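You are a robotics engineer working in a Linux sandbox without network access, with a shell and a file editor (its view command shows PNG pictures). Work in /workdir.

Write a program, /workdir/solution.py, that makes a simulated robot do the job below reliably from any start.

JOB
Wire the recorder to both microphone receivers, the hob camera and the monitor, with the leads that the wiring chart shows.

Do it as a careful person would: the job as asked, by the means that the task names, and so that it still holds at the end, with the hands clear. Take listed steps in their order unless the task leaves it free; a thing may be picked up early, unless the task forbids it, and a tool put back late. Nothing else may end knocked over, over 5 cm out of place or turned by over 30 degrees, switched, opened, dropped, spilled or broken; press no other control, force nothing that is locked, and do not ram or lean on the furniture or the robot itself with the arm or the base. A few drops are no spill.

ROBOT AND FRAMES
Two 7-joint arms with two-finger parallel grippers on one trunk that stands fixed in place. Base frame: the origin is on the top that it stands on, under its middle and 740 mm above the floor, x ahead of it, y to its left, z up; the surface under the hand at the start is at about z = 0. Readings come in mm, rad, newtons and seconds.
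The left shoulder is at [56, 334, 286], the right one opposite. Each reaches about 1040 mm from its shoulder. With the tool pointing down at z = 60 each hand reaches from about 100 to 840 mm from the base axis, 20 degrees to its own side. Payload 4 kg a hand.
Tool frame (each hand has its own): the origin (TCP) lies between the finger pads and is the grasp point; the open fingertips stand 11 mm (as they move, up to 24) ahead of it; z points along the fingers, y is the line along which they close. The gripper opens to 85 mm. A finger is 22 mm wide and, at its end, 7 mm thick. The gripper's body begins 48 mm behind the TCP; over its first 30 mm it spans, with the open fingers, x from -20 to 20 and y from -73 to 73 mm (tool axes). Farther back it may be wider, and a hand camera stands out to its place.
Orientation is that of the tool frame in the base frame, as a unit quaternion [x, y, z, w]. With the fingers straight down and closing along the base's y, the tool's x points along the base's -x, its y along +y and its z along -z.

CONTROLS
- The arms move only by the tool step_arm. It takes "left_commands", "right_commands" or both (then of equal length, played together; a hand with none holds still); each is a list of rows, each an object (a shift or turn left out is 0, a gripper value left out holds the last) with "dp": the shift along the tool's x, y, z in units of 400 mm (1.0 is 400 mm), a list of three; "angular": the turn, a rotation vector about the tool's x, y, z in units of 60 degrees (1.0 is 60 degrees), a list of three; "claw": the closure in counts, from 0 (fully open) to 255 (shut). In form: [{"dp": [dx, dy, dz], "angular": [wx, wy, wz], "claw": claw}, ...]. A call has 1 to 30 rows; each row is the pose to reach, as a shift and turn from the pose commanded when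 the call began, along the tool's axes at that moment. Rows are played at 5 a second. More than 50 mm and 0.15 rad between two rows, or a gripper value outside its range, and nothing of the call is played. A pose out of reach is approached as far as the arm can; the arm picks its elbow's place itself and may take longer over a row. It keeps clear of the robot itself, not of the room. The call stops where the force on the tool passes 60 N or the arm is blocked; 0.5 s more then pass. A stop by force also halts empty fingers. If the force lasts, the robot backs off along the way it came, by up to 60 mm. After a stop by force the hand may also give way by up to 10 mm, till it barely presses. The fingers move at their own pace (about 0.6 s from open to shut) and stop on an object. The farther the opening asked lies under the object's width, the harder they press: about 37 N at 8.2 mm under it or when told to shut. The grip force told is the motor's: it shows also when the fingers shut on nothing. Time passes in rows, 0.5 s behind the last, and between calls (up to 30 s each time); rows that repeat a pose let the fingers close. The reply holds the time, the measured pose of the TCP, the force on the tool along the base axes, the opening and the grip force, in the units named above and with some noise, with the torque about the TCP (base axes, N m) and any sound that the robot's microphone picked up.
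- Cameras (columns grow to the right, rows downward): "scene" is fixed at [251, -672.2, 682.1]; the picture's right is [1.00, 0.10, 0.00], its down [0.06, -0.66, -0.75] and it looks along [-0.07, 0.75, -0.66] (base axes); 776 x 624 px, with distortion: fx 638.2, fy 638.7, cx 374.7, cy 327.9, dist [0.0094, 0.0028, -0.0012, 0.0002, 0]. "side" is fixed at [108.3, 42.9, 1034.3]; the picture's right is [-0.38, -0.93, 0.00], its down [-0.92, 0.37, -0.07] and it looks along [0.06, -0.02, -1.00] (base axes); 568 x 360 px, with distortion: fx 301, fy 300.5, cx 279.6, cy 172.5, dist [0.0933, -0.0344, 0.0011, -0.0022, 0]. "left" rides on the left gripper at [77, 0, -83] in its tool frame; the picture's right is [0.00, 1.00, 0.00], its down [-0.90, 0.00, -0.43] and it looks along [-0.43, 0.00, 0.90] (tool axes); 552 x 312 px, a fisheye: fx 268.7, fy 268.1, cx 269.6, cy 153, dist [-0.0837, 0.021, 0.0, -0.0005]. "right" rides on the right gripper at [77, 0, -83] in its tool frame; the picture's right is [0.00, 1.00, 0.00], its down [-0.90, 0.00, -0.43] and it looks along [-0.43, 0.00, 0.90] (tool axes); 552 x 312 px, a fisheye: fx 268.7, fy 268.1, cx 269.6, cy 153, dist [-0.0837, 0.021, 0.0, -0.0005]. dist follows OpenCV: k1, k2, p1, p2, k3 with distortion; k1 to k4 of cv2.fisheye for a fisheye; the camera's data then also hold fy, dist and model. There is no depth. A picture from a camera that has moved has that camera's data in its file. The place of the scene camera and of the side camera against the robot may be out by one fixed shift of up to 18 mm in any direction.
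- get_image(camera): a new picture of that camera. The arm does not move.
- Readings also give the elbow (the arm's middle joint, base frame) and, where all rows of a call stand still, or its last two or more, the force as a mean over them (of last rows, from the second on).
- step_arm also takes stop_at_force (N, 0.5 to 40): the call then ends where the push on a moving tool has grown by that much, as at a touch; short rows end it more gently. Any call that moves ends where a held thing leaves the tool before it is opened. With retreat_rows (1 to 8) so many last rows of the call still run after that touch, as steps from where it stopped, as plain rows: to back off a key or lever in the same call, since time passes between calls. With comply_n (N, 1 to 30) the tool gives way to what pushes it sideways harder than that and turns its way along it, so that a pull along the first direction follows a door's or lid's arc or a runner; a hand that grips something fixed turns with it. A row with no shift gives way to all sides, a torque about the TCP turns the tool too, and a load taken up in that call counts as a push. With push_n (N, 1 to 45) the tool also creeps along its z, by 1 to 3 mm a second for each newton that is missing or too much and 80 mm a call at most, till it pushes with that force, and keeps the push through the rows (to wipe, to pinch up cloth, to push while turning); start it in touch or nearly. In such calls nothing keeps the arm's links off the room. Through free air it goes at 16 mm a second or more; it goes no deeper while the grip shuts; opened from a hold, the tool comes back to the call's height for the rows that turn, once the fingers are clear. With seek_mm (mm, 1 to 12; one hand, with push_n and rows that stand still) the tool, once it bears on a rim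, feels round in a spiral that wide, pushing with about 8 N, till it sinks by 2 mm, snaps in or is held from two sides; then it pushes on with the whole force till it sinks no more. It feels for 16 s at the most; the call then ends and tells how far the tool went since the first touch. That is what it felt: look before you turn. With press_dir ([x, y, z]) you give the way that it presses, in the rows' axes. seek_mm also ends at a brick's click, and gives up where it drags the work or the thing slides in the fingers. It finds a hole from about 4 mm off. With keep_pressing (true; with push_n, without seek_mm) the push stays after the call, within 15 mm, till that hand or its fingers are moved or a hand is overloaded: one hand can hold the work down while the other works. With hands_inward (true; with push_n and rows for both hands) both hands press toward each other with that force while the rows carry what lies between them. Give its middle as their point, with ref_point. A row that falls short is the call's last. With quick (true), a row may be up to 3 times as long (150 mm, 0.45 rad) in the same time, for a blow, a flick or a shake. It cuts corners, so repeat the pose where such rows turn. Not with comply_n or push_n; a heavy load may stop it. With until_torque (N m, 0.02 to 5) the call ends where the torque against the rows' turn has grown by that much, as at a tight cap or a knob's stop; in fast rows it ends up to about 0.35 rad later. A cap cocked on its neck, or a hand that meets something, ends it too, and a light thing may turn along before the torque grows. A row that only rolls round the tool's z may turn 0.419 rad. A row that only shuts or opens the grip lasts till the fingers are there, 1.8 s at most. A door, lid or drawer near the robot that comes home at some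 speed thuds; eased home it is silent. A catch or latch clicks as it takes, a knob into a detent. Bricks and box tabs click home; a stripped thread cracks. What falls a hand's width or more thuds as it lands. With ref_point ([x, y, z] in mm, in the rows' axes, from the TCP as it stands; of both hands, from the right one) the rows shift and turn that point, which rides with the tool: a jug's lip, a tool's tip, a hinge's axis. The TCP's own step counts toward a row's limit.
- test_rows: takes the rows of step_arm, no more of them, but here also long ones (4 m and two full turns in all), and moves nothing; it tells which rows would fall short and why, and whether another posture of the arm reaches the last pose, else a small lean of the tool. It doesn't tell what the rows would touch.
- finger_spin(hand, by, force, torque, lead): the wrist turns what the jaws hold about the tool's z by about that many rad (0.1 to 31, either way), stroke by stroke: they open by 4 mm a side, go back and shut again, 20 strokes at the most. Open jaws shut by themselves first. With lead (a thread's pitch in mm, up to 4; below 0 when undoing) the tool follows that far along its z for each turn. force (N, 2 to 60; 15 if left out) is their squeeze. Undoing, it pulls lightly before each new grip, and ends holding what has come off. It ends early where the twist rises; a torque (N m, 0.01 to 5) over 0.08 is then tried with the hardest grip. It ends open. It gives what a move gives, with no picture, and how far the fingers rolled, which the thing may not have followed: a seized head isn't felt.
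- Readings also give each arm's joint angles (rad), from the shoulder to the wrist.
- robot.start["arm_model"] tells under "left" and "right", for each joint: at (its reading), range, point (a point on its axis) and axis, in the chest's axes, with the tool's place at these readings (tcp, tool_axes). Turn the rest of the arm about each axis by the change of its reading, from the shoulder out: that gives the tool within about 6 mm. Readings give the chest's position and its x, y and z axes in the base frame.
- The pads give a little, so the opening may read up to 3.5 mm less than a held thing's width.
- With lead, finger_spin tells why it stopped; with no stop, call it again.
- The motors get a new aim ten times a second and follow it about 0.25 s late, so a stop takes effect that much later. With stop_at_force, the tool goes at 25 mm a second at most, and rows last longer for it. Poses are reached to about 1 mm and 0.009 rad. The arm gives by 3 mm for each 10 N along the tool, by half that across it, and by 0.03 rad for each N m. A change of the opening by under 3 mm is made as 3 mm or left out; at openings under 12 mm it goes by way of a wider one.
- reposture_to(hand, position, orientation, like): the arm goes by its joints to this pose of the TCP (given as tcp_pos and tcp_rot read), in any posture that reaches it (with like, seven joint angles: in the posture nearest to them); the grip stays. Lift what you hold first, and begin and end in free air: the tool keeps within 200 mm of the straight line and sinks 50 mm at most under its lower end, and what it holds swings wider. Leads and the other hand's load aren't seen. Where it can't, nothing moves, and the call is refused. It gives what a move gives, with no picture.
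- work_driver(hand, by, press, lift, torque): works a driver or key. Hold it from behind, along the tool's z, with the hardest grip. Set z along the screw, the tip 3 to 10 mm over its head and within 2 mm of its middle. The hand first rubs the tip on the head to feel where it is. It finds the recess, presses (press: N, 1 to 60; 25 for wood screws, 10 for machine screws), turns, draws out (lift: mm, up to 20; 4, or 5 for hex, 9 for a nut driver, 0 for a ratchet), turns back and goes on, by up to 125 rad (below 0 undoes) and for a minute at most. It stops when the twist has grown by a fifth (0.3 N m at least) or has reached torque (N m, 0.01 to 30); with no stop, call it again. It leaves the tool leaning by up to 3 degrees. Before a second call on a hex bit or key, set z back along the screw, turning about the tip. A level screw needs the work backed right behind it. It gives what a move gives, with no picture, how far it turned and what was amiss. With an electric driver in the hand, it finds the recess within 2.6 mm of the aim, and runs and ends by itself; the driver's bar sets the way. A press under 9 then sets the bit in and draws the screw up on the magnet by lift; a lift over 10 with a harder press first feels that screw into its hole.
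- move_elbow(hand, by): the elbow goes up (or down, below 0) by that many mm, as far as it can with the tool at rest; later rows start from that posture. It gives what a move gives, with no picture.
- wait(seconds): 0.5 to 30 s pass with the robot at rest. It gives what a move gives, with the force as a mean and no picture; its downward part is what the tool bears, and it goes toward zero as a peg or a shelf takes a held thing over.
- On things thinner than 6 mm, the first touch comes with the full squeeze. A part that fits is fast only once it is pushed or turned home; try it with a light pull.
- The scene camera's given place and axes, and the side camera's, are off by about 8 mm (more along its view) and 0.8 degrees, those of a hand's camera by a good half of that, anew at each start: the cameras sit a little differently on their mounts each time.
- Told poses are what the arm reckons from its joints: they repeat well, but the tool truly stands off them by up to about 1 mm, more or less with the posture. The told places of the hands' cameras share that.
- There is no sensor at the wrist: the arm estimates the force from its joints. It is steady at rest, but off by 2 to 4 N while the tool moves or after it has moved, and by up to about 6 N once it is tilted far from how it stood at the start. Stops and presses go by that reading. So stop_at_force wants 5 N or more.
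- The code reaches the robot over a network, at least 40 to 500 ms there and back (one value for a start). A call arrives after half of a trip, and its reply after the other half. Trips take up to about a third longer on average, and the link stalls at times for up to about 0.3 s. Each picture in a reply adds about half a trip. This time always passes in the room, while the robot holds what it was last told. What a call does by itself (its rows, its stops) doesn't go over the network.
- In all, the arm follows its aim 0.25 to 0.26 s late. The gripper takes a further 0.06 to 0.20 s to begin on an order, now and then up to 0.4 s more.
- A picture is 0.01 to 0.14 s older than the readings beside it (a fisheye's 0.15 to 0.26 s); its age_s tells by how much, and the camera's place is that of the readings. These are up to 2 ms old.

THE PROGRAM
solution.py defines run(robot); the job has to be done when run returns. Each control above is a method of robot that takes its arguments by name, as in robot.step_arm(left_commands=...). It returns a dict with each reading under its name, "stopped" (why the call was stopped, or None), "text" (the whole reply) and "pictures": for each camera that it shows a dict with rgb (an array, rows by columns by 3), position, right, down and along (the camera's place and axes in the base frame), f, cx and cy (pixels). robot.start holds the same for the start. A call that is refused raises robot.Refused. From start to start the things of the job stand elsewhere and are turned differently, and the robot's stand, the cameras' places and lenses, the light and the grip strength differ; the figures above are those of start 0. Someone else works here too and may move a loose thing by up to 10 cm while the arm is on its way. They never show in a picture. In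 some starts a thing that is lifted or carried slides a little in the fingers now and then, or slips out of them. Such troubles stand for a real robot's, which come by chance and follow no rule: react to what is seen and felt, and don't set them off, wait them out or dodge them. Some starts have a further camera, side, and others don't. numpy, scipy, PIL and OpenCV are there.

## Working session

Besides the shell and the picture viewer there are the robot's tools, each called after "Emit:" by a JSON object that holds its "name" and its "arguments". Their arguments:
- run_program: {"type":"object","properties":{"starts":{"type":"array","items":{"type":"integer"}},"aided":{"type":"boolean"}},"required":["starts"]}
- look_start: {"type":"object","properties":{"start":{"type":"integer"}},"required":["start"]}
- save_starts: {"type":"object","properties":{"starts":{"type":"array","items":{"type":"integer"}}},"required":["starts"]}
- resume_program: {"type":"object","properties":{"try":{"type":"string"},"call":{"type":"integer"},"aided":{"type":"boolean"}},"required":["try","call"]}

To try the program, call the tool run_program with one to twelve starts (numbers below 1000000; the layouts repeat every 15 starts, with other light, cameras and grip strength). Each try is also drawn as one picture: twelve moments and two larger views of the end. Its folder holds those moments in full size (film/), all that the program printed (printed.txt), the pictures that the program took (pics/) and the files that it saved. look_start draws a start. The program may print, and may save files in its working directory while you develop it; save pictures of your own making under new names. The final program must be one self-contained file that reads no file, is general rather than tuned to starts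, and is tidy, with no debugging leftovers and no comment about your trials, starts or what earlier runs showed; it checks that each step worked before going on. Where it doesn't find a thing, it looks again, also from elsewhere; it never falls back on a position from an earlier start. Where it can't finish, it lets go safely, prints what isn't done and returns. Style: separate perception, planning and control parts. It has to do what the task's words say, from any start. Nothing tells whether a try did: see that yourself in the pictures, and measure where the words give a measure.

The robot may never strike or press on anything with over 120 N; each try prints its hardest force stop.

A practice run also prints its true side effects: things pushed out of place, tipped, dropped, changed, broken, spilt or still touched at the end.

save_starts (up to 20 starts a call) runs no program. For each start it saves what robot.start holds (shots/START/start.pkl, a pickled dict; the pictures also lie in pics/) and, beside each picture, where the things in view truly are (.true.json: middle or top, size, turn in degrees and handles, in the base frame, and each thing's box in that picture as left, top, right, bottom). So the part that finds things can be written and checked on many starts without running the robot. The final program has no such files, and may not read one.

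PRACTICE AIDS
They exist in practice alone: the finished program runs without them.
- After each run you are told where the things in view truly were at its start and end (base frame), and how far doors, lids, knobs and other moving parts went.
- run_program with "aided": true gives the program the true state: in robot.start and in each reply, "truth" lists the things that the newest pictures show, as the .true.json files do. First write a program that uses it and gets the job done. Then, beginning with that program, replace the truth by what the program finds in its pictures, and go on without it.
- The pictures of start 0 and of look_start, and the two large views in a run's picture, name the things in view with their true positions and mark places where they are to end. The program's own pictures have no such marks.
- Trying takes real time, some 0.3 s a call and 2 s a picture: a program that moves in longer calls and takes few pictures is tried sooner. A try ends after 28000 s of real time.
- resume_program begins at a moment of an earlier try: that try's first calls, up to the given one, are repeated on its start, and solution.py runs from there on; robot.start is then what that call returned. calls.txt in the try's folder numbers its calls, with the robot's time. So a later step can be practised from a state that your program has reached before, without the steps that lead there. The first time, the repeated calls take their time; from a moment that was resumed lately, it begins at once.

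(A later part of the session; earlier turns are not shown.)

```bash
cd /workdir && cat src/5_job.py src/3b_views.py
```

```text
# ======================================================================================
# The job
# ======================================================================================

class Survey:
    """Finds and names the sockets, calibrates the hand cameras on them and reads the chart."""

    def __init__(self, arms):
        self.arms = arms
        self.pictures = []
        self.sightings = []

    def _look(self, side, target, heading, distance):
        picture = self.arms.look(*views(target, heading, 35, distance), sides=(side,))
        if picture:
            self.pictures.append(picture)
            self.sightings += find_plates(picture)

    def find_sockets(self):
        for side, y, distance in (("right", -170, 300), ("left", 170, 300), ("left", 500, 300), ("right", -500, 300),
                                  ("right", -80, 240), ("right", 120, 240), ("left", 350, 240), ("left", 650, 240)):
            self._look(side, (320, y, SOCKET_HEIGHT), 0, distance)
            sockets = name_sockets(locate_sockets(self.sightings))
            if sockets:
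                self.arms.room.set_devices(sockets)
                return sockets
        raise Setback("the sockets were not all found")

    def calibrate(self, side, sockets):
        """Looks at the sockets within the arm's reach from both sides and from the front."""
        base = self.arms.models[side].base
        places = np.array([socket.pose[:3, 3] for socket in sockets.values()])
        middle = places.mean(axis=0)
        middle[1] = np.clip((middle[1] + base[1]) / 2, places[:, 1].min() + 100, places[:, 1].max() - 100)
        for heading, distance in ((35, 230), (0, 210), (-35, 230))[::1 if side == "left" else -1]:
            self._look(side, middle, heading, distance)

    def read_chart(self, sockets):
        x, y, _ = sockets["CAM"].pose[:3, 3]
        for beside, distance in ((0, 450), (150, 430), (-150, 430), (0, 560)):
            picture = self.arms.look(*views((x + 280, y + beside, 200), 0, 65, distance))
            colours = picture and read_chart(picture)
            if colours:
                return dict(zip(colours, CHART_ROWS))
        raise Setback("the wiring chart could not be read")

    def run(self):
        """Gives the sockets by name, and the names of each lead's two sockets by its colour."""
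        sockets = self.find_sockets()
        self.calibrate("left", sockets)
        leads = self.read_chart(sockets)
        self.calibrate("right", sockets)
        sockets = name_sockets(locate_sockets(self.sightings)) or sockets
        self.arms.room.set_devices(sockets)
        measure_ground(self.pictures, sockets)
        return sockets, leads


class Wiring:
    """Plugs in one lead after the other, looking at the table anew before every move."""
    ROUNDS = 4
    MOVES_FOR_A_LEAD = 12   # in each round
    CLEARING_MOVES = 3      # to get another lead's plugs away from a lead's sockets
    STANDING_OUT = 2.7      # a plug that is further out than this is not home

    def __init__(self, arms, sockets, leads):
        self.arms = arms
        self.sockets = sockets
        self.leads = leads
        self.colours = {name: colour for colour, names in leads.items() for name in names}
        self.table = Table(sockets, {colour: sockets[names[0]].shape for colour, names in leads.items()})
        self.planner = MovePlanner(arms.room, self.table, sockets)
        self.seated = set()     # sockets whose plug was heard to snap in and is seen to be home
        self.clearing_left = dict.fromkeys(leads, self.CLEARING_MOVES)

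    def open_sockets(self, colour):
        return [name for name in self.leads[colour] if name not in self.seated]

    def inspect(self, names):
        """Looks at the sockets from close by, and once more from the side at those that don't seem right."""
        for heading in (0, 30):
            waiting, names = sorted(names, key=lambda name: self.sockets[name].pose[1, 3]), []
            while waiting:
                places = np.array([self.sockets[name].pose[:3, 3] for name in waiting])
                count = np.sum(places[:, 1] < places[0, 1] + 150)
                picture = self.arms.look(*views(places[:count].mean(axis=0), heading, 15, 180 + 12 * count))
                for name in waiting[:count]:
                    out = picture and self.table.inspect(picture, name, self.colours[name])
                    print("   inspect", name, out)
                    if out is None or out > self.STANDING_OUT:
                        names.append(name)
                waiting = waiting[count:]
        self.seated -= set(names)

    def find_plugs(self, colour):
        """Looks down on the table from both sides of where the lead's plugs were last seen, and then from elsewhere."""
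        wanted = sum(name not in self.table.inserted for name in self.leads[colour])
        y = self.table.last_seen.get(colour, np.mean([self.sockets[name].pose[1, 3] for name in self.leads[colour]]))
        way = 1 if self.arms.working_hand.pose[1, 3] < y else -1
        spots = ((130, -100), (130, 100), (130, -260), (130, 260), (210, 0), (60, 0), (130, -450), (130, 450))
        for number, (before, beside) in enumerate(spots):
            plugs = self.table.loose(colour)
            if len(plugs) >= wanted and (number > 3 or all(self.table.baseline(plug) > 110 for plug in plugs)):
                break
            picture = self.arms.look(*views((self.table.ground.front - before, y + way * beside, 0), 0, 0, 400))
            if picture:
                self.table.add(picture)
        return self.table.loose(colour)

    def tasks(self, colour):
        """What could be moved next for the lead, the most pressing first, as plugs with the sockets to make way for.

        Another lead's plug that lies close before one of its sockets would later be out of the fingers' reach.
        """
        names = self.open_sockets(colour)
        part_way = [self.table.inserted[name] for name in names if name in self.table.inserted]
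        places = np.array([self.sockets[name].pose[:2, 3] for name in names])
        in_the_way = [plug for plug in self.table.plugs if plug.colour != colour and self.open_sockets(plug.colour)
                      and (np.abs(plug.place - places) < CRAMPED - 10).all(axis=1).any()]
        clearing = [([plug], names) for plug in in_the_way if self.clearing_left[colour] > 0]
        return [([plug], ()) for plug in part_way] + clearing + [(self.table.loose(colour), ())]

    def choose(self, colour):
        for plugs, make_way in self.tasks(colour):
            names = self.open_sockets(plugs[0].colour if plugs else colour)
            move = self.planner.best_move(plugs, names, self.arms.starts(), make_way=make_way)
            print("plan", describe(move))
            if move:
                return move, make_way
        return None, ()

    def plan(self, colour):
        """Chooses a move, brings the hand over its spot, and settles the move from a close look."""
        self.find_plugs(colour)
        for tolerance in (2, 4, np.inf):
            move, make_way = self.choose(colour)
            if move is None:
                return None
            hand = self.arms.go(move.side, move.posture)
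            if move.plug.socket:
                return move
            self.table.add(hand.picture())
            plugs = list(filter(move.plug.is_at, self.table.plugs))
            if not plugs:
                self.table.forget(but_last=True)
                raise Setback("a plug no longer lies where it was seen")
            settled = self.planner.best_move(plugs, self.open_sockets(move.plug.colour), {move.side: (hand.posture, 0)},
                                             near=move.spot, make_way=make_way)
            print("  ->", describe(settled))
            if settled and settled.cost < move.cost + tolerance:
                self.clearing_left[colour] -= bool(make_way)
                return settled
            self.planner.failed.append(move.path[GRASP])
        return None

    def carry_out(self, move):
        handling = Handling(self.arms.hands[move.side], move)
        heard_before = len(self.arms.link.sounds)
        touched = {move.plug.socket} - {None}
        try:
            handling.take()
            handling.carry()
            if move.socket:
                touched.add(move.socket)
                handling.plug_in(self.sockets[move.socket])
                self.seated.add(move.socket)
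            else:
                handling.lay_down()
        except Setback as setback:
            print("   setback", setback)
            self.planner.failed.append(move.path[GRASP])
            if handling.holding:
                touched = {move.plug.socket} - {None}
                handling.put_back(self.planner.way_back(move, handling.hand.pose))
            raise
        finally:
            self.table.forget()
            handling.let_go()
            if "pop" in self.arms.link.sounds[heard_before:]:
                print("   POP")
                touched |= self.seated
            self.inspect(touched)

    def wire(self, colour):
        impasses = 0
        for _ in range(self.MOVES_FOR_A_LEAD):
            if not self.open_sockets(colour) or impasses == 2:
                return
            try:
                move = self.plan(colour)
                if move:
                    self.carry_out(move)
                else:
                    impasses += 1
                    self.table.forget()
            except Setback as setback:
                print(f"The {colour} lead: {setback}.")

    def order(self):
        """The leads in the job's order; of the two microphones', the one with a plug nearer the devices goes first."""
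        first, second, *rest = self.leads
        nearness = {colour: max((plug.place[0] for plug in self.find_plugs(colour)), default=0)
                    for colour in (first, second)}
        return sorted(nearness, key=nearness.get, reverse=True) + rest

    def run(self):
        colours = self.order()
        for _ in range(self.ROUNDS):
            for colour in colours:
                self.wire(colour)
            self.inspect(self.seated)
            if len(self.seated) == len(self.sockets):
                return


def run(robot):
    arms = Arms(robot)
    wiring = None
    try:
        arms.rise()
        wiring = Wiring(arms, *Survey(arms).run())
        wiring.run()
    except Setback as setback:
        print(f"Stopped: {setback}.")
    finally:
        arms.retire()
    missing = [name for row in CHART_ROWS for name in row if wiring is None or name not in wiring.seated]
    if missing:
        print(f"Not done: no plug is home in {', '.join(missing)}.")
    else:
        print("All four leads are plugged in at both ends.")

def looking_at(target, heading, tilt, distance):
    """Tool poses that show the target in the part of the picture that the fingers never hide."""
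    ahead = (CAMERA_ON_TOOL @ turn("x", rad(10)) @ shift(z=distance))[..., :3, 3]
    return shift(*target) @ pointing_down(heading, tilt) @ shift(*np.moveaxis(-ahead, -1, 0))


def views(target, heading=0, tilt=25, distance=250):
    """Tool poses for a look at the target, near the one asked for (in degrees), with their costs."""
    more_heading, more_tilt, further = grid((0, -15, 15, -30, 30), (0, -10, 10, -20), (1, 1.2, 1.45, 1.7))
    poses = looking_at(target, rad(heading + more_heading), rad(tilt + more_tilt), distance * further)
    return poses, np.abs(more_heading) / 12 + np.abs(more_tilt) / 8 + 8 * (further - 1)
```

```bash
cd /workdir && sed -n 1,280p src/3c_moves.py
```

```text
# ======================================================================================
# Planning: how to take a plug and where to bring it
# ======================================================================================

CARRY_HEIGHT = 68       # of a plug's axis, over the plugs that are already seated
STAND_OFF = 14          # of a plug's tip from its socket
TOW_LIFT = 17
FINGER_CLEARANCE = 0.7  # over the table
CRAMPED = 75            # a plug that is nearer to the devices than this is hard to take
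HOVER, ABOVE, GRASP = 0, 2, 3   # places in a move's path


@dataclass
class Move:
    """One grasp and what follows it. The path ends in a socket, or where the thing is laid down again."""
    cost: float
    side: str
    posture: np.ndarray     # at the start of the path
    path: np.ndarray        # tool poses
    opening: float          # of the fingers before the grasp
    width: float            # of what they shut on
    leeway: tuple           # how much less or more they may hold
    release: float          # their opening afterwards
    plug: Plug
    held: np.ndarray        # the tool's pose in the frame of the plug, where it holds that by its body
    socket: str

    @property
    def spot(self):
        return place(self.path[GRASP], [[0, 0, FINGERTIP]])[0, :2]


class Options(dict):
    """Named arrays with one entry for each option; one of them is its cost."""

    def __getattr__(self, name):
        return self[name]

    def __len__(self):
        return len(self["cost"])

    def pick(self, which):
        return Options({name: values[which] for name, values in self.items()})

    def cheapest(self, count, limit=np.inf):
        order = np.argsort(self.cost, kind="stable")[:count]
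        return self.pick(order[self.cost[order] < limit])

    def times(self, **ranges):
        """Every option with every combination of the further values."""
        index, *values = grid(np.arange(len(self)), *ranges.values())
        return Options(self.pick(index), **dict(zip(ranges, values)))


def combinations(**ranges):
    return Options(cost=np.zeros(1)).times(**ranges)


def hold(height, lean, backward=0):
    """The tool pose that reaches down to the table round a thing at the origin, which lies that high over it.

    The fingers lean toward the thing's x axis; the camera is behind them or, with backward, before them.
    """
    depth, tilt = height - FINGER_CLEARANCE, lean * (1 - 2 * backward)
    slope = np.maximum(np.tan(np.abs(tilt)), 1e-6)
    pad_middle = np.sign(tilt) * (np.minimum(depth / slope, 2 * FINGER_HALF) - depth * slope) / 2
    lowest_corner = shift(-np.sign(tilt) * FINGER_HALF, 0, -FINGERTIP)
    return turn("z", np.pi * backward) @ shift(-pad_middle, 0, -depth) @ pointing_down(0, tilt) @ lowest_corner


def plug_blocks(shape, pose):
    z = pose[2, 3]
    return [block_at(pose, -BODY_HALF, BODY_HALF, shape.width / 2, z + shape.height / 2, bottom=z - shape.height / 2),
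            block_at(pose, BODY_HALF, BODY_HALF + shape.tip_length, shape.tip_width / 2, z + 3, bottom=z - 3),
            block_at(pose, -BODY_HALF - RELIEF, -BODY_HALF, 4, z + 4, bottom=z - 4)]


def plug_balls(shape, poses):
    """Middles and radii of balls along plugs at the poses, from the sleeve to the tip."""
    tips = BODY_HALF + np.array([0.35, 0.7, 1]) * (shape.tip_length - shape.tip_width / 2)
    return (place(poses, [(x, 0, 0) for x in (-24, -8, 8, *tips)]),
            np.array([5, *[shape.width / 2] * 2, *[shape.tip_width / 2] * 3]))


def level_gap(points, centres, radii, most=30.0):
    """How far a set of balls (..., n, 3) keeps from the points, as seen from above."""
    distances = KDTree(points[:, :2]).query(centres[..., :2], k=[3], distance_upper_bound=most + np.max(radii))[0]
    return np.minimum(distances[..., 0] - radii, most).min(axis=-1, initial=most)


def finger_gap(points, grasps, between):
    """How far a cable's points keep from the open fingers and, if asked, from the room between them."""
    spots = place(grasps.grasp, [[0, 0, FINGERTIP]])[:, 0]
    points = points[KDTree(spots[:, :2]).query(points[:, :2])[0] < 60]
    x, y, z = np.moveaxis(place(inverse(grasps.grasp), np.vstack([points, np.full((4, 3), 1e4)])), -1, 0)
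    outward = np.abs(y) - grasps.opening[:, None] / 2
    off = np.maximum.reduce([np.abs(x) - FINGER_HALF, z - FINGERTIP, outward - 7 - 0.3 * np.maximum(10 - z, 0)])
    return np.partition(off if between else np.maximum(off, -outward), 3)[:, 3] - CABLE_RADIUS


def straightened(home, jammed, socket):
    """The tool's pose at home for a plug that jammed as it had turned in the fingers.

    A jack's pin was in the hole at the jammed pose, which tells where it points from its body's middle.
    A video plug is taken to point down, as it does when its tail lay on a cable.
    """
    seat, reach = socket.pose @ shift(-BODY_HALF), BODY_HALF + socket.shape.tip_length
    if not socket.shape.round:
        return seat @ shift(reach) @ turn("y", -rad(6)) @ shift(-reach) @ inverse(seat) @ home
    body = jammed @ inverse(home) @ seat
    depth = place(inverse(socket.pose) @ body, [[reach, 0, 0]])[0, 0]
    x, y, z = place(inverse(body) @ socket.pose, [[depth, 0, 0]])[0]
    return seat @ shift(0, -y, 0) @ turn("y", np.clip(np.arctan2(z, x), -0.15, 0.15)) @ inverse(seat) @ home


def shortfall(gaps, least, wanted, weight):
    """The cost of passing closer than wanted; under the least gap it can't be done."""
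    return np.where(gaps < least, np.inf, weight * np.clip((wanted - gaps) / (wanted - least), 0, 1))


def tilt_cost(lean):
    """Leaning back a little holds a plug best and keeps the hand off the devices."""
    return np.interp(np.degrees(lean), (-40, -10, 0, 10, 15, 20, 30, 40), (2.0, 0.7, 0.3, 0, 0.05, 0.2, 0.8, 1.6))


class Grasper:
    """Lists the ways to take one plug, by its body or by its cable, with what is in the hand's way as costs.

    A grasp's own awkwardness is part of its cost. Its anchor is the pose of the thing once it is held.
    """

    def __init__(self, plug, table, solid, failed, near):
        self.plug = plug
        self.solid = solid
        self.failed = failed
        self.near = near
        self.loose = [part for other in table.plugs for part in plug_blocks(other.shape, other.pose)]
        self.cables = table.cable_points()
        self.foreign = table.cable_points(without=plug)

    def across(self):
        """Grasps across the plug's body. One that is askew turns the plug as the fingers shut, or holds it so."""
        plug, shape = self.plug, self.plug.shape
        grasps = combinations(
            askew=rad(np.arange(-45, 46, 15)), lean=rad([-40, -30, -20, -10, 0, 5, 10, 15, 20, 30, 40]),
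            backward=(0, 1), along=(-4, -9, 2, 9, 31) if shape.round else (-4, -9, 2, 9), play=(13, 8))
        askew, lean, along = grasps.askew, grasps.lean, grasps.along
        depth = 10 if shape is VIDEO_ON_EDGE else shape.height
        grasps["held"] = shift(along, 0, (shape.height - depth) / 2) @ hold(depth / 2, lean, grasps.backward)
        grasps["anchor"] = plug.pose @ shift(along) @ turn("z", askew) @ shift(-along)
        grasps["grasp"] = grasps.anchor @ grasps.held
        grasps["width"] = np.where(along > BODY_HALF, shape.tip_width, shape.width)
        grasps["opening"] = (grasps.width + grasps.play + 2 * FINGER_HALF * np.abs(np.sin(askew))) / np.cos(askew)
        grasps["under"] = np.full(len(grasps), 2.5)
        grasps["over"] = np.where(askew == 0, 1.8, grasps.opening - grasps.width - 2)
        grasps["awkward"] = (tilt_cost(lean) + 0.8 * grasps.backward + np.minimum(0.1 * np.abs(along + 4), 1.6)
                             + np.interp(np.abs(askew), rad([0, 15, 45]), (0, 0.9, 3.2)) + 0.08 * (13 - grasps.play))
        jammed = (askew != 0) & (gap(self.solid, *plug_balls(shape, grasps.anchor)) < 3)
        weak = (shape is VIDEO_ON_EDGE) & (np.abs(lean) > rad(25))
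        grasps = self._rate(grasps.pick((grasps.opening < 64) & ~jammed & ~weak)).cheapest(None)
        kinds = np.column_stack([grasps.askew, grasps.lean, grasps.backward, grasps.along < 5])
        return grasps.pick(np.unique(kinds, axis=0, return_index=True)[1])

    def end_to_end(self):
        """Grasps of a video plug between its tip and a rear corner, beside the sleeve; they need no room at its side."""
        plug, slant = self.plug, rad(8)
        grasps = combinations(side=(-1, 1), lean=rad([0, 6, 12]), backward=(0, 1), width=(44.5,), opening=(55,),
                              under=(25,), over=(8,))
        corner = shift(-BODY_HALF, 5.8 * grasps.side) @ turn("z", -grasps.side * (slant + np.pi / 2))
        pad = hold(plug.shape.height / 2, grasps.lean, grasps.backward)
        edge = place(pad, [(way * FINGER_HALF, 0, FINGERTIP) for way in (-1, 1)])[..., 0].max(axis=1)
        grasps["held"] = corner @ shift(-edge, grasps.side * (grasps.width / 2 - 0.7)) @ pad
        grasps["anchor"] = np.tile(plug.pose, (len(grasps), 1, 1))
        grasps["grasp"] = grasps.anchor @ grasps.held
        grasps["awkward"] = 3 + 0.3 * grasps.backward + 3 * grasps.lean
        return self._rate(grasps)

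    def by_cable(self):
        cable = self.plug.cable
        grasps = combinations(index=np.arange(2, len(cable) - 2, 2), askew=rad([-45, -25, 0, 25, 45]),
                              lean=rad([-33, -22, -10, 0, 10, 22, 33]), backward=(0, 1),
                              width=(2 * CABLE_RADIUS,), under=(2.5,), over=(1.8,))
        index, askew = grasps.index, grasps.askew
        forward = cable[index - 2] - cable[index + 2]
        heading = np.arctan2(forward[:, 1], forward[:, 0])
        grasps["anchor"] = shift(*cable[index].T, CABLE_RADIUS) @ turn("z", heading + askew)
        grasps["grasp"] = grasps.anchor @ hold(CABLE_RADIUS, grasps.lean, grasps.backward)
        grasps["opening"] = (20 + 14 * np.abs(np.sin(askew))) / np.cos(askew)
        grasps["awkward"] = (0.8 + 1.2 * askew ** 2 + 5 * grasps.lean ** 2 + 0.2 * grasps.backward
                             + index * CABLE_STEP / 120)
        return self._rate(grasps)

    def _rate(self, grasps):
        """Adds to the grasps' costs what is in the hand's way, and drops those that can't be done."""
        if self.near is not None:
            grasps = grasps.pick(np.linalg.norm(grasps.anchor[:, :2, 3] - self.near, axis=1) < 45)
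        balls = hand_balls(grasps.grasp, grasps.opening)
        grasps["cost"] = (grasps.awkward + shortfall(gap(self.solid, balls, HAND_RADII), 3, 12, 1.5)
                          + shortfall((balls[..., 2] - HAND_RADII)[:, BULK].min(axis=1), 8, 15, 0.5)
                          + shortfall(gap(self.loose, balls[:, TIPS], HAND_RADII[TIPS]), 1, 5, 1.2))
        grasps = grasps.pick(np.isfinite(grasps.cost))
        if len(grasps) and not self.plug.socket:
            cable_gap = np.minimum(finger_gap(self.cables, grasps, False) + 1, finger_gap(self.foreign, grasps, True))
            grasps["cost"] = grasps.cost + np.interp(cable_gap, (-4, -1, 1, 4), (8, 2.5, 0.7, 0))
        for failed in self.failed:
            step = inverse(failed) @ grasps.grasp
            alike = (np.linalg.norm(step[:, :3, 3], axis=1) < 15) & (np.trace(step, axis1=1, axis2=2) > 3.9)
            grasps["cost"] = grasps.cost + 1.5 * alike
        return grasps


class MovePlanner:
    """Chooses the next move for a lead.

    A plug goes straight into a socket where that can be done. Otherwise it is first brought
    to a better place, by its body or, where the fingers have no room there, by its cable.
    One that stands on its edge is laid flat, and one that is only part way in is put in anew.
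    """
    DETOUR = 4.0        # the cost of bringing a plug to a better place first

    def __init__(self, room, table, sockets):
        self.room = room
        self.table = table
        self.sockets = sockets
        self.failed = []            # grasps that did not work

    def best_move(self, plugs, names, starts, near=None, make_way=()):
        """The cheapest move for one of the plugs and one of the named sockets, or None.

        starts gives each arm's posture and what its use costs. With near, the arm already
        hovers over that spot: the move begins at its posture, and with a grasp close by.
        With make_way, the plug is only to be taken away from before those sockets.
        """
        self.solid = self.room.fixed() + [part for plug in self.table.inserted.values() if plug not in plugs
                                          for part in plug_blocks(plug.shape, plug.pose)]
        self.lanes = [block_at(self.sockets[name].pose, -150, 0, 45, 50) for name in make_way]
        self.starts, self.near, self.best = starts, near, None
        graspers = [Grasper(plug, self.table, self.solid, self.failed, near) for plug in plugs]
        across = {grasper.plug: grasper.across() for grasper in graspers}
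        for plug, grasps in across.items():
            if plug.socket:
                self._consider(plug, self._out_and_in(plug, grasps), plug.socket)
            elif plug.shape is not VIDEO_ON_EDGE and not make_way:
                for name in names:
                    self._consider(plug, self._into_socket(plug, grasps, name, names), name)
        for grasper in [grasper for grasper in graspers if not grasper.plug.socket]:
            plug = grasper.plug
            for grasps in [across[plug], grasper.end_to_end()] if plug.shape is VIDEO else [across[plug]]:
                if len(grasps) and self._limit(plug) > self.DETOUR:
                    self._consider(plug, self._to_better_place(plug, grasps, names))
            if self._limit(plug) > self.DETOUR + 1 and len(pinches := grasper.by_cable()):
                self._consider(plug, self._tows(plug, pinches, names))
        return self.best

    def way_back(self, move, pose):
        """Tool poses that take what the hand holds back along its way, the last one down on the table.

        A plug is laid on the best place near that way; a cable is let down where it is.
        """
        way = move.path[GRASP + 1:-1]
        way = way[np.argmin(np.linalg.norm(way[:, :3, 3] - pose[:3, 3], axis=1))::-1]
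        if move.held is None:
            return [pose, shift(z=move.path[GRASP][2, 3] - pose[2, 3]) @ pose]
        index, back = grid(np.arange(len(way)), (15, 40, 65))
        over = shift(-back) @ way[index]
        down = shift(z=move.plug.shape.height / 2 - (over @ inverse(move.held))[:, 2, 3]) @ over
        steps = np.stack([over, (over + down) / 2, down], axis=1)
        clearance = gap(self.solid, hand_balls(steps, move.opening), HAND_RADII).min(axis=1)
        costs = (np.minimum(self._readiness(move.plug, down @ inverse(move.held), list(self.sockets)), 20)
                 + 0.1 * index + back / 100 + shortfall(clearance, 3, 12, 2)
                 + np.where(self.room.arms[move.side].in_reach(steps).all(axis=1), 0, np.inf))
        best = np.argmin(costs)
        return [*way[:index[best] + 1], over[best], down[best]] if np.isfinite(costs[best]) else [*way, move.path[GRASP]]

    def _out_of_turn(self, plug):
        """A lead's plug nearer the devices is to go first, or the other's cable would come to hang over it."""
        twin = self.table.twin(plug)
        if twin is None or twin.socket or plug.socket or twin.place[0] < plug.place[0] + 10:
```

```bash
cd /workdir && sed -n 281,520p src/3c_moves.py
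```

```text
            return 0
        return np.interp(self.table.ground.front - twin.place[0], (CRAMPED - 15, CRAMPED + 45), (9, 2))

    def _twist(self, plug, name, names):
        """The left one of two plugs is to go to the left socket, or the lead would come to lie in a curl."""
        twin = self.table.twin(plug)
        if twin is None or len(names) < 2:
            return 0
        leftward = plug.pose[:2, 1] + twin.pose[:2, 1]
        is_left_socket = name == max(names, key=lambda other: self.sockets[other].pose[1, 3])
        return 0 if ((plug.place - twin.place) @ leftward > 0) == is_left_socket else 2.5

    def _limit(self, plug):
        """What a move of this plug may cost if it is to beat the best one so far."""
        return self.best.cost - self._out_of_turn(plug) if self.best else np.inf

    def _loose(self, but):
        return [part for plug in self.table.plugs if plug is not but for part in plug_blocks(plug.shape, plug.pose)]

    def _cables_over(self, plug, height):
        cables = self.table.cable_points(without=plug)
        return cables[cables[:, 2] > height]

    # ---- paths

    @staticmethod
    def _approach(grasps):
        """From where the camera has a good view of the spot down to the grasp."""
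        above = shift(z=16) @ grasps.grasp
        return [shift(-share * grasps.aside, 0, share * 32) @ above @ shift(z=-share * 48)
                for share in (1, 0.5, 0)] + [grasps.grasp]

    def _slide_out(self, plug, height):
        """The least shift after which the plug can rise to the height without scraping along anything or
        lifting a cable on its nose, and the cost of what remains of that."""
        length, angle = grid((0, 5, 10, 20, 30, 42), rad(np.arange(0, 360, 30)))
        offsets = length[:, None] * np.column_stack([np.cos(angle), np.sin(angle)])
        rising = shift(*offsets.T[..., None], np.linspace(0, height - plug.pose[2, 3], 7)) @ plug.pose
        balls, radii = plug_balls(plug.shape, rising)
        cover = level_gap(self._cables_over(plug, 5), balls[:, 0, 2:], radii[2:], most=3)
        pushed = gap(self._loose(but=plug), balls[:, 0], radii + 8, most=0)
        best = np.argmax(gap(self.solid, balls, radii, most=9).min(axis=1) + 0.6 * cover + 0.2 * pushed - 0.05 * length)
        return offsets[best], length[best] / 40 + np.interp(cover[best], (-3, 1), (3, 0))

    def _carry(self, plug, options, goal):
        """Poses of a held plug that gets clear, rises, and swings to the goal on a line that may bulge; adds their cost."""
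        offset, cover_cost = self._slide_out(plug, options.height.max(initial=0))
        first, last = options.anchor[:, :2, 3] + offset, goal[..., :2, 3]
        heading, low = heading_of(options.anchor), plug.pose[2, 3]
        swing = wrap(heading_of(goal) - heading)
        poses = [shift(*first.T, z) @ turn("z", heading) for z in (low + 4, (low + options.height) / 2)]
        for share in np.linspace(0, 1, 10):
            x, y = (first + share * (last - first)).T
            poses.append(shift(x - options.bulge * np.sin(np.pi * share), y, options.height)
                         @ turn("z", heading + share * swing) @ turn("x", share * options.roll))
        balls, radii = plug_balls(plug.shape, np.stack(poses[1:], axis=1))
        cost = cover_cost + shortfall(gap(self.solid, balls, radii).min(axis=1, initial=60), 2, 8, 0.5)
        for height in np.unique(options.height):
            these = options.height == height
            crossing = level_gap(self._cables_over(plug, height - 12), balls[these, 3:, 1::2], 14, most=5).min(axis=1)
            cost[these] += np.interp(crossing, (-6, 5), (1.5, 0))
        options["cost"] = options.cost + cost
        return poses

    def _into_socket(self, plug, grasps, name, names):
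        shape, socket = plug.shape, self.sockets[name]
        options = grasps.pick((np.abs(grasps.askew) < rad(35)) & (grasps.lean > rad(-5)) & (grasps.along < 5)).times(
            roll=rad([0, -15, 15, -30, 30] if shape.round else [0]), bulge=(0, 40, -35, 80), aside=(0, 35),
            height=(CARRY_HEIGHT,))
        options["cost"] = (options.cost + 1.6 * np.abs(options.roll) + np.abs(options.bulge) / 130 + options.aside / 150
                           + np.linalg.norm(socket.pose[:2, 3] - plug.place) / 300 + self._twist(plug, name, names)
                           + 2 * (np.abs(options.askew) > rad(20)))
        options = options.cheapest(1500, self._limit(plug))
        before = socket.pose @ shift(-BODY_HALF - shape.tip_length - STAND_OFF)
        entering = [pose @ turn("x", options.roll) for pose in (before, socket.pose @ shift(-BODY_HALF))]
        return self._with_path(options, self._carry(plug, options, before) + entering)

    def _out_and_in(self, plug, grasps):
        options = grasps.pick((grasps.askew == 0) & (grasps.lean > rad(-5)) & (grasps.along < 5)).times(aside=(0, 35))
        home = self.sockets[plug.socket].pose @ shift(-BODY_HALF)
        return self._with_path(options, [home @ shift(-plug.shape.tip_length - STAND_OFF), home])

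    def _with_path(self, options, plug_poses):
        options["path"] = np.stack(self._approach(options) + [pose @ options.held for pose in plug_poses], axis=1)
        options["release"] = options.width + 12
        options["tether"] = np.full(len(options), CABLE_LENGTH + RELIEF)
        return options

    def _readiness(self, plug, poses, names):
        """What it would cost to take the plug from each of the poses to one of the sockets, roughly."""
        shape = self.table.shapes[plug.colour]
        cables, loose = self.table.cable_points(without=plug), self._loose(but=plug)
        cheapest = np.full(len(poses), np.inf)
        for lean in rad([0, 10, 25]):
            held = shift(-4) @ hold(shape.height / 2, lean)
            balls = hand_balls(poses @ held, shape.width + 13)
            cost = (tilt_cost(lean) + shortfall(gap(self.solid, balls, HAND_RADII), 4, 35, 2.5)
                    + shortfall(gap(loose, balls[:, TIPS], HAND_RADII[TIPS]), 2, 25, 2))
            for arm, name in itertools.product(self.room.arms.values(), names):
                home = self.sockets[name].pose @ shift(-BODY_HALF - shape.tip_length - STAND_OFF)
                if arm.in_reach(home @ turn("x", rad([-25, 0, 25] if shape.round else [0])) @ held).any():
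                    far = np.linalg.norm(poses[:, :2, 3] - home[:2, 3], axis=1) / 500
                    cheapest = np.minimum(cheapest, np.where(arm.in_reach(poses @ held), cost + far, np.inf))
        body, radii = plug_balls(shape, poses)
        needed = radii + np.array([3, 14, 8, 0, 0, 0])
        return (cheapest + shortfall(gap(self.solid + loose, body, radii), 2, 15, 1)
                + np.interp(level_gap(cables, body, needed, most=15), (-8, 2, 15), (5, 1.2, 0))
                + np.interp(gap(self.lanes, body, radii), (-5, 20), (8, 0))
                + 0.8 * np.maximum(np.abs(heading_of(poses)) - 1.6, 0))

    def _to_better_place(self, plug, grasps, names):
        """Lays the plug down elsewhere. One on its edge is rolled so far that it falls flat when it is let go."""
        on_edge = plug.shape is VIDEO_ON_EDGE
        x, y, swing = grid(self.table.ground.front - np.arange(60, 201, 20), np.arange(-200, 201, 20),
                           rad(np.arange(-100, 101, 20)))
        goals = shift(x, plug.place[1] + y, plug.shape.height / 2 + 2 * on_edge) @ turn("z", heading_of(plug.pose) + swing)
        distance = np.linalg.norm(goals[:, :2, 3] - plug.place, axis=1)
        places = Options(goal=goals, cost=self._readiness(plug, goals, names) + distance / 100 + 0.6 * np.abs(swing))
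        places = places.pick(on_edge | (distance + 60 * np.abs(swing) > 30)).cheapest(200)
        options = grasps.times(choice=np.arange(len(places)), roll=rad([-48, 48] if on_edge else [0]), bulge=(0,),
                               aside=(0, 35), height=(36, CARRY_HEIGHT))
        options["cost"] = (self.DETOUR + options.cost - 0.5 * options.awkward + places.cost[options.choice]
                           + options.aside / 150 + (options.height - 36) / 100)
        options = options.cheapest(6000, self._limit(plug))
        goal = places.goal[options.choice]
        return self._with_path(options, self._carry(plug, options, goal) + [goal @ turn("x", options.roll)])

    @staticmethod
    def _towed(plug, index, pull):
        """The plug's poses after each of the pulls at a point of its cable, and a point a little way along that cable."""
        line = np.vstack([plug.cable[index::-1], plug.place])
        links = max(1, round((index * CABLE_STEP + BODY_HALF + RELIEF) / 55))
        marks = np.linspace(0, index + (BODY_HALF + RELIEF) / CABLE_STEP, links + 1)
        chain = line[np.minimum(np.round(marks).astype(int), index + 1)]
        lengths = np.linalg.norm(np.diff(chain, axis=0), axis=1)
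        chain = np.repeat(chain[:, None], len(pull), axis=1)
        for _ in range(25):
            chain[0] += pull / 25
            for link, length in enumerate(lengths):
                chain[link + 1] = chain[link] + length * unit(chain[link + 1] - chain[link])
        forward = chain[-1] - chain[-2]
        poses = shift(*chain[-1].T, plug.shape.height / 2) @ turn("z", np.arctan2(forward[:, 1], forward[:, 0]))
        return poses, np.column_stack([chain[max(links - 2, 0)], np.full(len(pull), 50)])

    def _tows(self, plug, grasps, names):
        grasps = grasps.cheapest(None)
        grasps = grasps.pick(np.array([np.sum(grasps.index[:k] == index) < 5 for k, index in enumerate(grasps.index)]))
        length, angle = grid((45, 70, 100, 135, 170), rad(np.arange(0, 360, 15)))
        pulls = length[:, None] * np.column_stack([np.cos(angle), np.sin(angle)])
        indices, of_grasp = np.unique(grasps.index, return_inverse=True)
        ends, tails = (np.concatenate(parts) for parts in zip(*(self._towed(plug, index, pulls) for index in indices)))
        second_tow = 13 - gap(self.solid, tails[:, None], 0, most=100) / 15
        gain = np.minimum(self._readiness(plug, ends, names), second_tow).reshape(len(indices), len(pulls))
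        options = Options(grasps, row=of_grasp).times(choice=np.arange(len(pulls)), aside=(0, 35), release=(36,))
        pull = pulls[options.choice]
        pushing = np.maximum((unit(pull) * unit(plug.place - options.anchor[:, :2, 3])).sum(axis=1), 0)
        options["cost"] = (self.DETOUR + options.cost + gain[options.row, options.choice] + length[options.choice] / 150
                           + 6 * pushing + options.aside / 150)
        options = options.cheapest(4000, self._limit(plug))
        pull = pulls[options.choice]
        lifted = [shift(*(share * pull).T, TOW_LIFT) @ options.grasp for share in np.linspace(0, 1, 7)]
        tips = place(np.stack(lifted[1:], axis=1), [[0, 0, FINGERTIP]])[:, :, 0]
        crossing = level_gap(self._cables_over(plug, TOW_LIFT - 3), tips, 16, most=5)
        options["cost"] = options.cost + np.interp(crossing, (-6, 5), (4, 0))
        options["path"] = np.stack(self._approach(options) + lifted + [shift(z=2 - TOW_LIFT) @ lifted[-1]], axis=1)
        options["tether"] = CABLE_LENGTH - options.index * CABLE_STEP
        return options

    # ---- the choice

    def _consider(self, plug, options, name=None):
        """Checks the options, the cheapest first, until none of the rest can beat the best move so far."""
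        options = options.cheapest(None)
        reachable = np.array([self.room.arms[side].in_reach(options.path).all(axis=1) for side in self.starts])
        options = options.pick(reachable.any(axis=0))
        for first in range(0, len(options), 60):
            some = options.pick(slice(first, first + 60))
            if some.cost[0] + 0.5 >= self._limit(plug):
                return
            some["cost"] = some.cost + self._rate_path(plug, some, name)
            some = some.cheapest(None, self._limit(plug))
            for side in self.starts:
                self._assign(plug, some.pick(self.room.arms[side].in_reach(some.path).all(axis=1)), side, name)

    def _rate_path(self, plug, options, name):
        """What the hand passes on its way, what hides the spot from its camera, and how taut the lead gets."""
        path = options.path
        openings = np.where(np.arange(path.shape[1]) <= GRASP, options.opening[:, None], options.width[:, None])
        openings[:, -1] = options.release
        balls = hand_balls(path, openings)
        gaps = gap(self.solid, balls, HAND_RADII)
        sight = np.linspace(options.anchor[:, :3, 3], (path[:, HOVER] @ CAMERA_ON_TOOL)[:, :3, 3], 12, axis=1)
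        cost = (shortfall(gaps[:, HOVER], 16, 25, 0.3) + shortfall(gaps[:, HOVER + 1:-1].min(axis=1), 3, 10, 0.6)
                + shortfall(gaps[:, -1], 2, 8, 0.8) + np.interp(gap(self.solid, sight[:, 1:], 0), (0, 10), (1.2, 0)))
        if name is None:
            cost += shortfall(gap(self._loose(but=plug), balls[:, -1, TIPS], HAND_RADII[TIPS]), 1, 6, 1)
        twin = self.table.twin(plug)
        if twin and twin.socket:
            slack = options.tether[:, None] - np.linalg.norm(path[:, GRASP:, :2, 3] - twin.tail[:2], axis=2)
            cost += np.where(slack.min(axis=1) < np.minimum(slack[:, 0] - 15, 70), np.inf, 0)
        return cost

    def _assign(self, plug, options, side, name):
        """Tries the options with one arm, in every posture that it could begin them in."""
        arm = self.room.arms[side]
        now, surcharge = self.starts[side]
        if not len(options):
            return
        if self.near is None:
            index, swivel, postures = arm.postures_for(options.path[:, HOVER], rad([0, -25, 25, -50, 50]))
            costs = options.cost[index] + surcharge + 0.5 * np.abs(swivel) + travel_cost(now, postures)
        else:
            index = np.arange(len(options))
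            postures, _ = arm.settle(np.tile(now, (len(options), 1)), options.path[:, HOVER], rounds=4)
            change = np.abs(postures - now).max(axis=1)
            costs = options.cost + np.where(change < 0.6, change, np.inf)
        tried = Options(index=index, posture=postures, cost=costs).cheapest(None, self._limit(plug))
        if not len(tried):
            return
        steps, sound = arm.follow(tried.posture, options.path[tried.index])
        sound &= np.abs(np.diff(steps, axis=1)).max(axis=(1, 2)) < 0.6
        tried["cost"] = np.where(sound, tried.cost + shortfall(arm.joint_margin(steps).min(axis=1), 0.15, 0.45, 1.2), np.inf)
        tried = Options(tried, steps=steps).cheapest(60, self._limit(plug))
        gaps = self.room.link_gap(side, tried.steps, self.room.parked(opposite(side))).min(axis=1, initial=60)
        tried["cost"] = tried.cost + shortfall(gaps, 15, 50, 1.0)
        tried = tried.cheapest(1, self._limit(plug))
        if len(tried):
            option = options.pick(tried.index[0])
            self.best = Move(tried.cost[0] + self._out_of_turn(plug), side, tried.posture[0], option.path, option.opening,
                             option.width, (option.under, option.over), option.release, plug, option.get("held"), name)
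```

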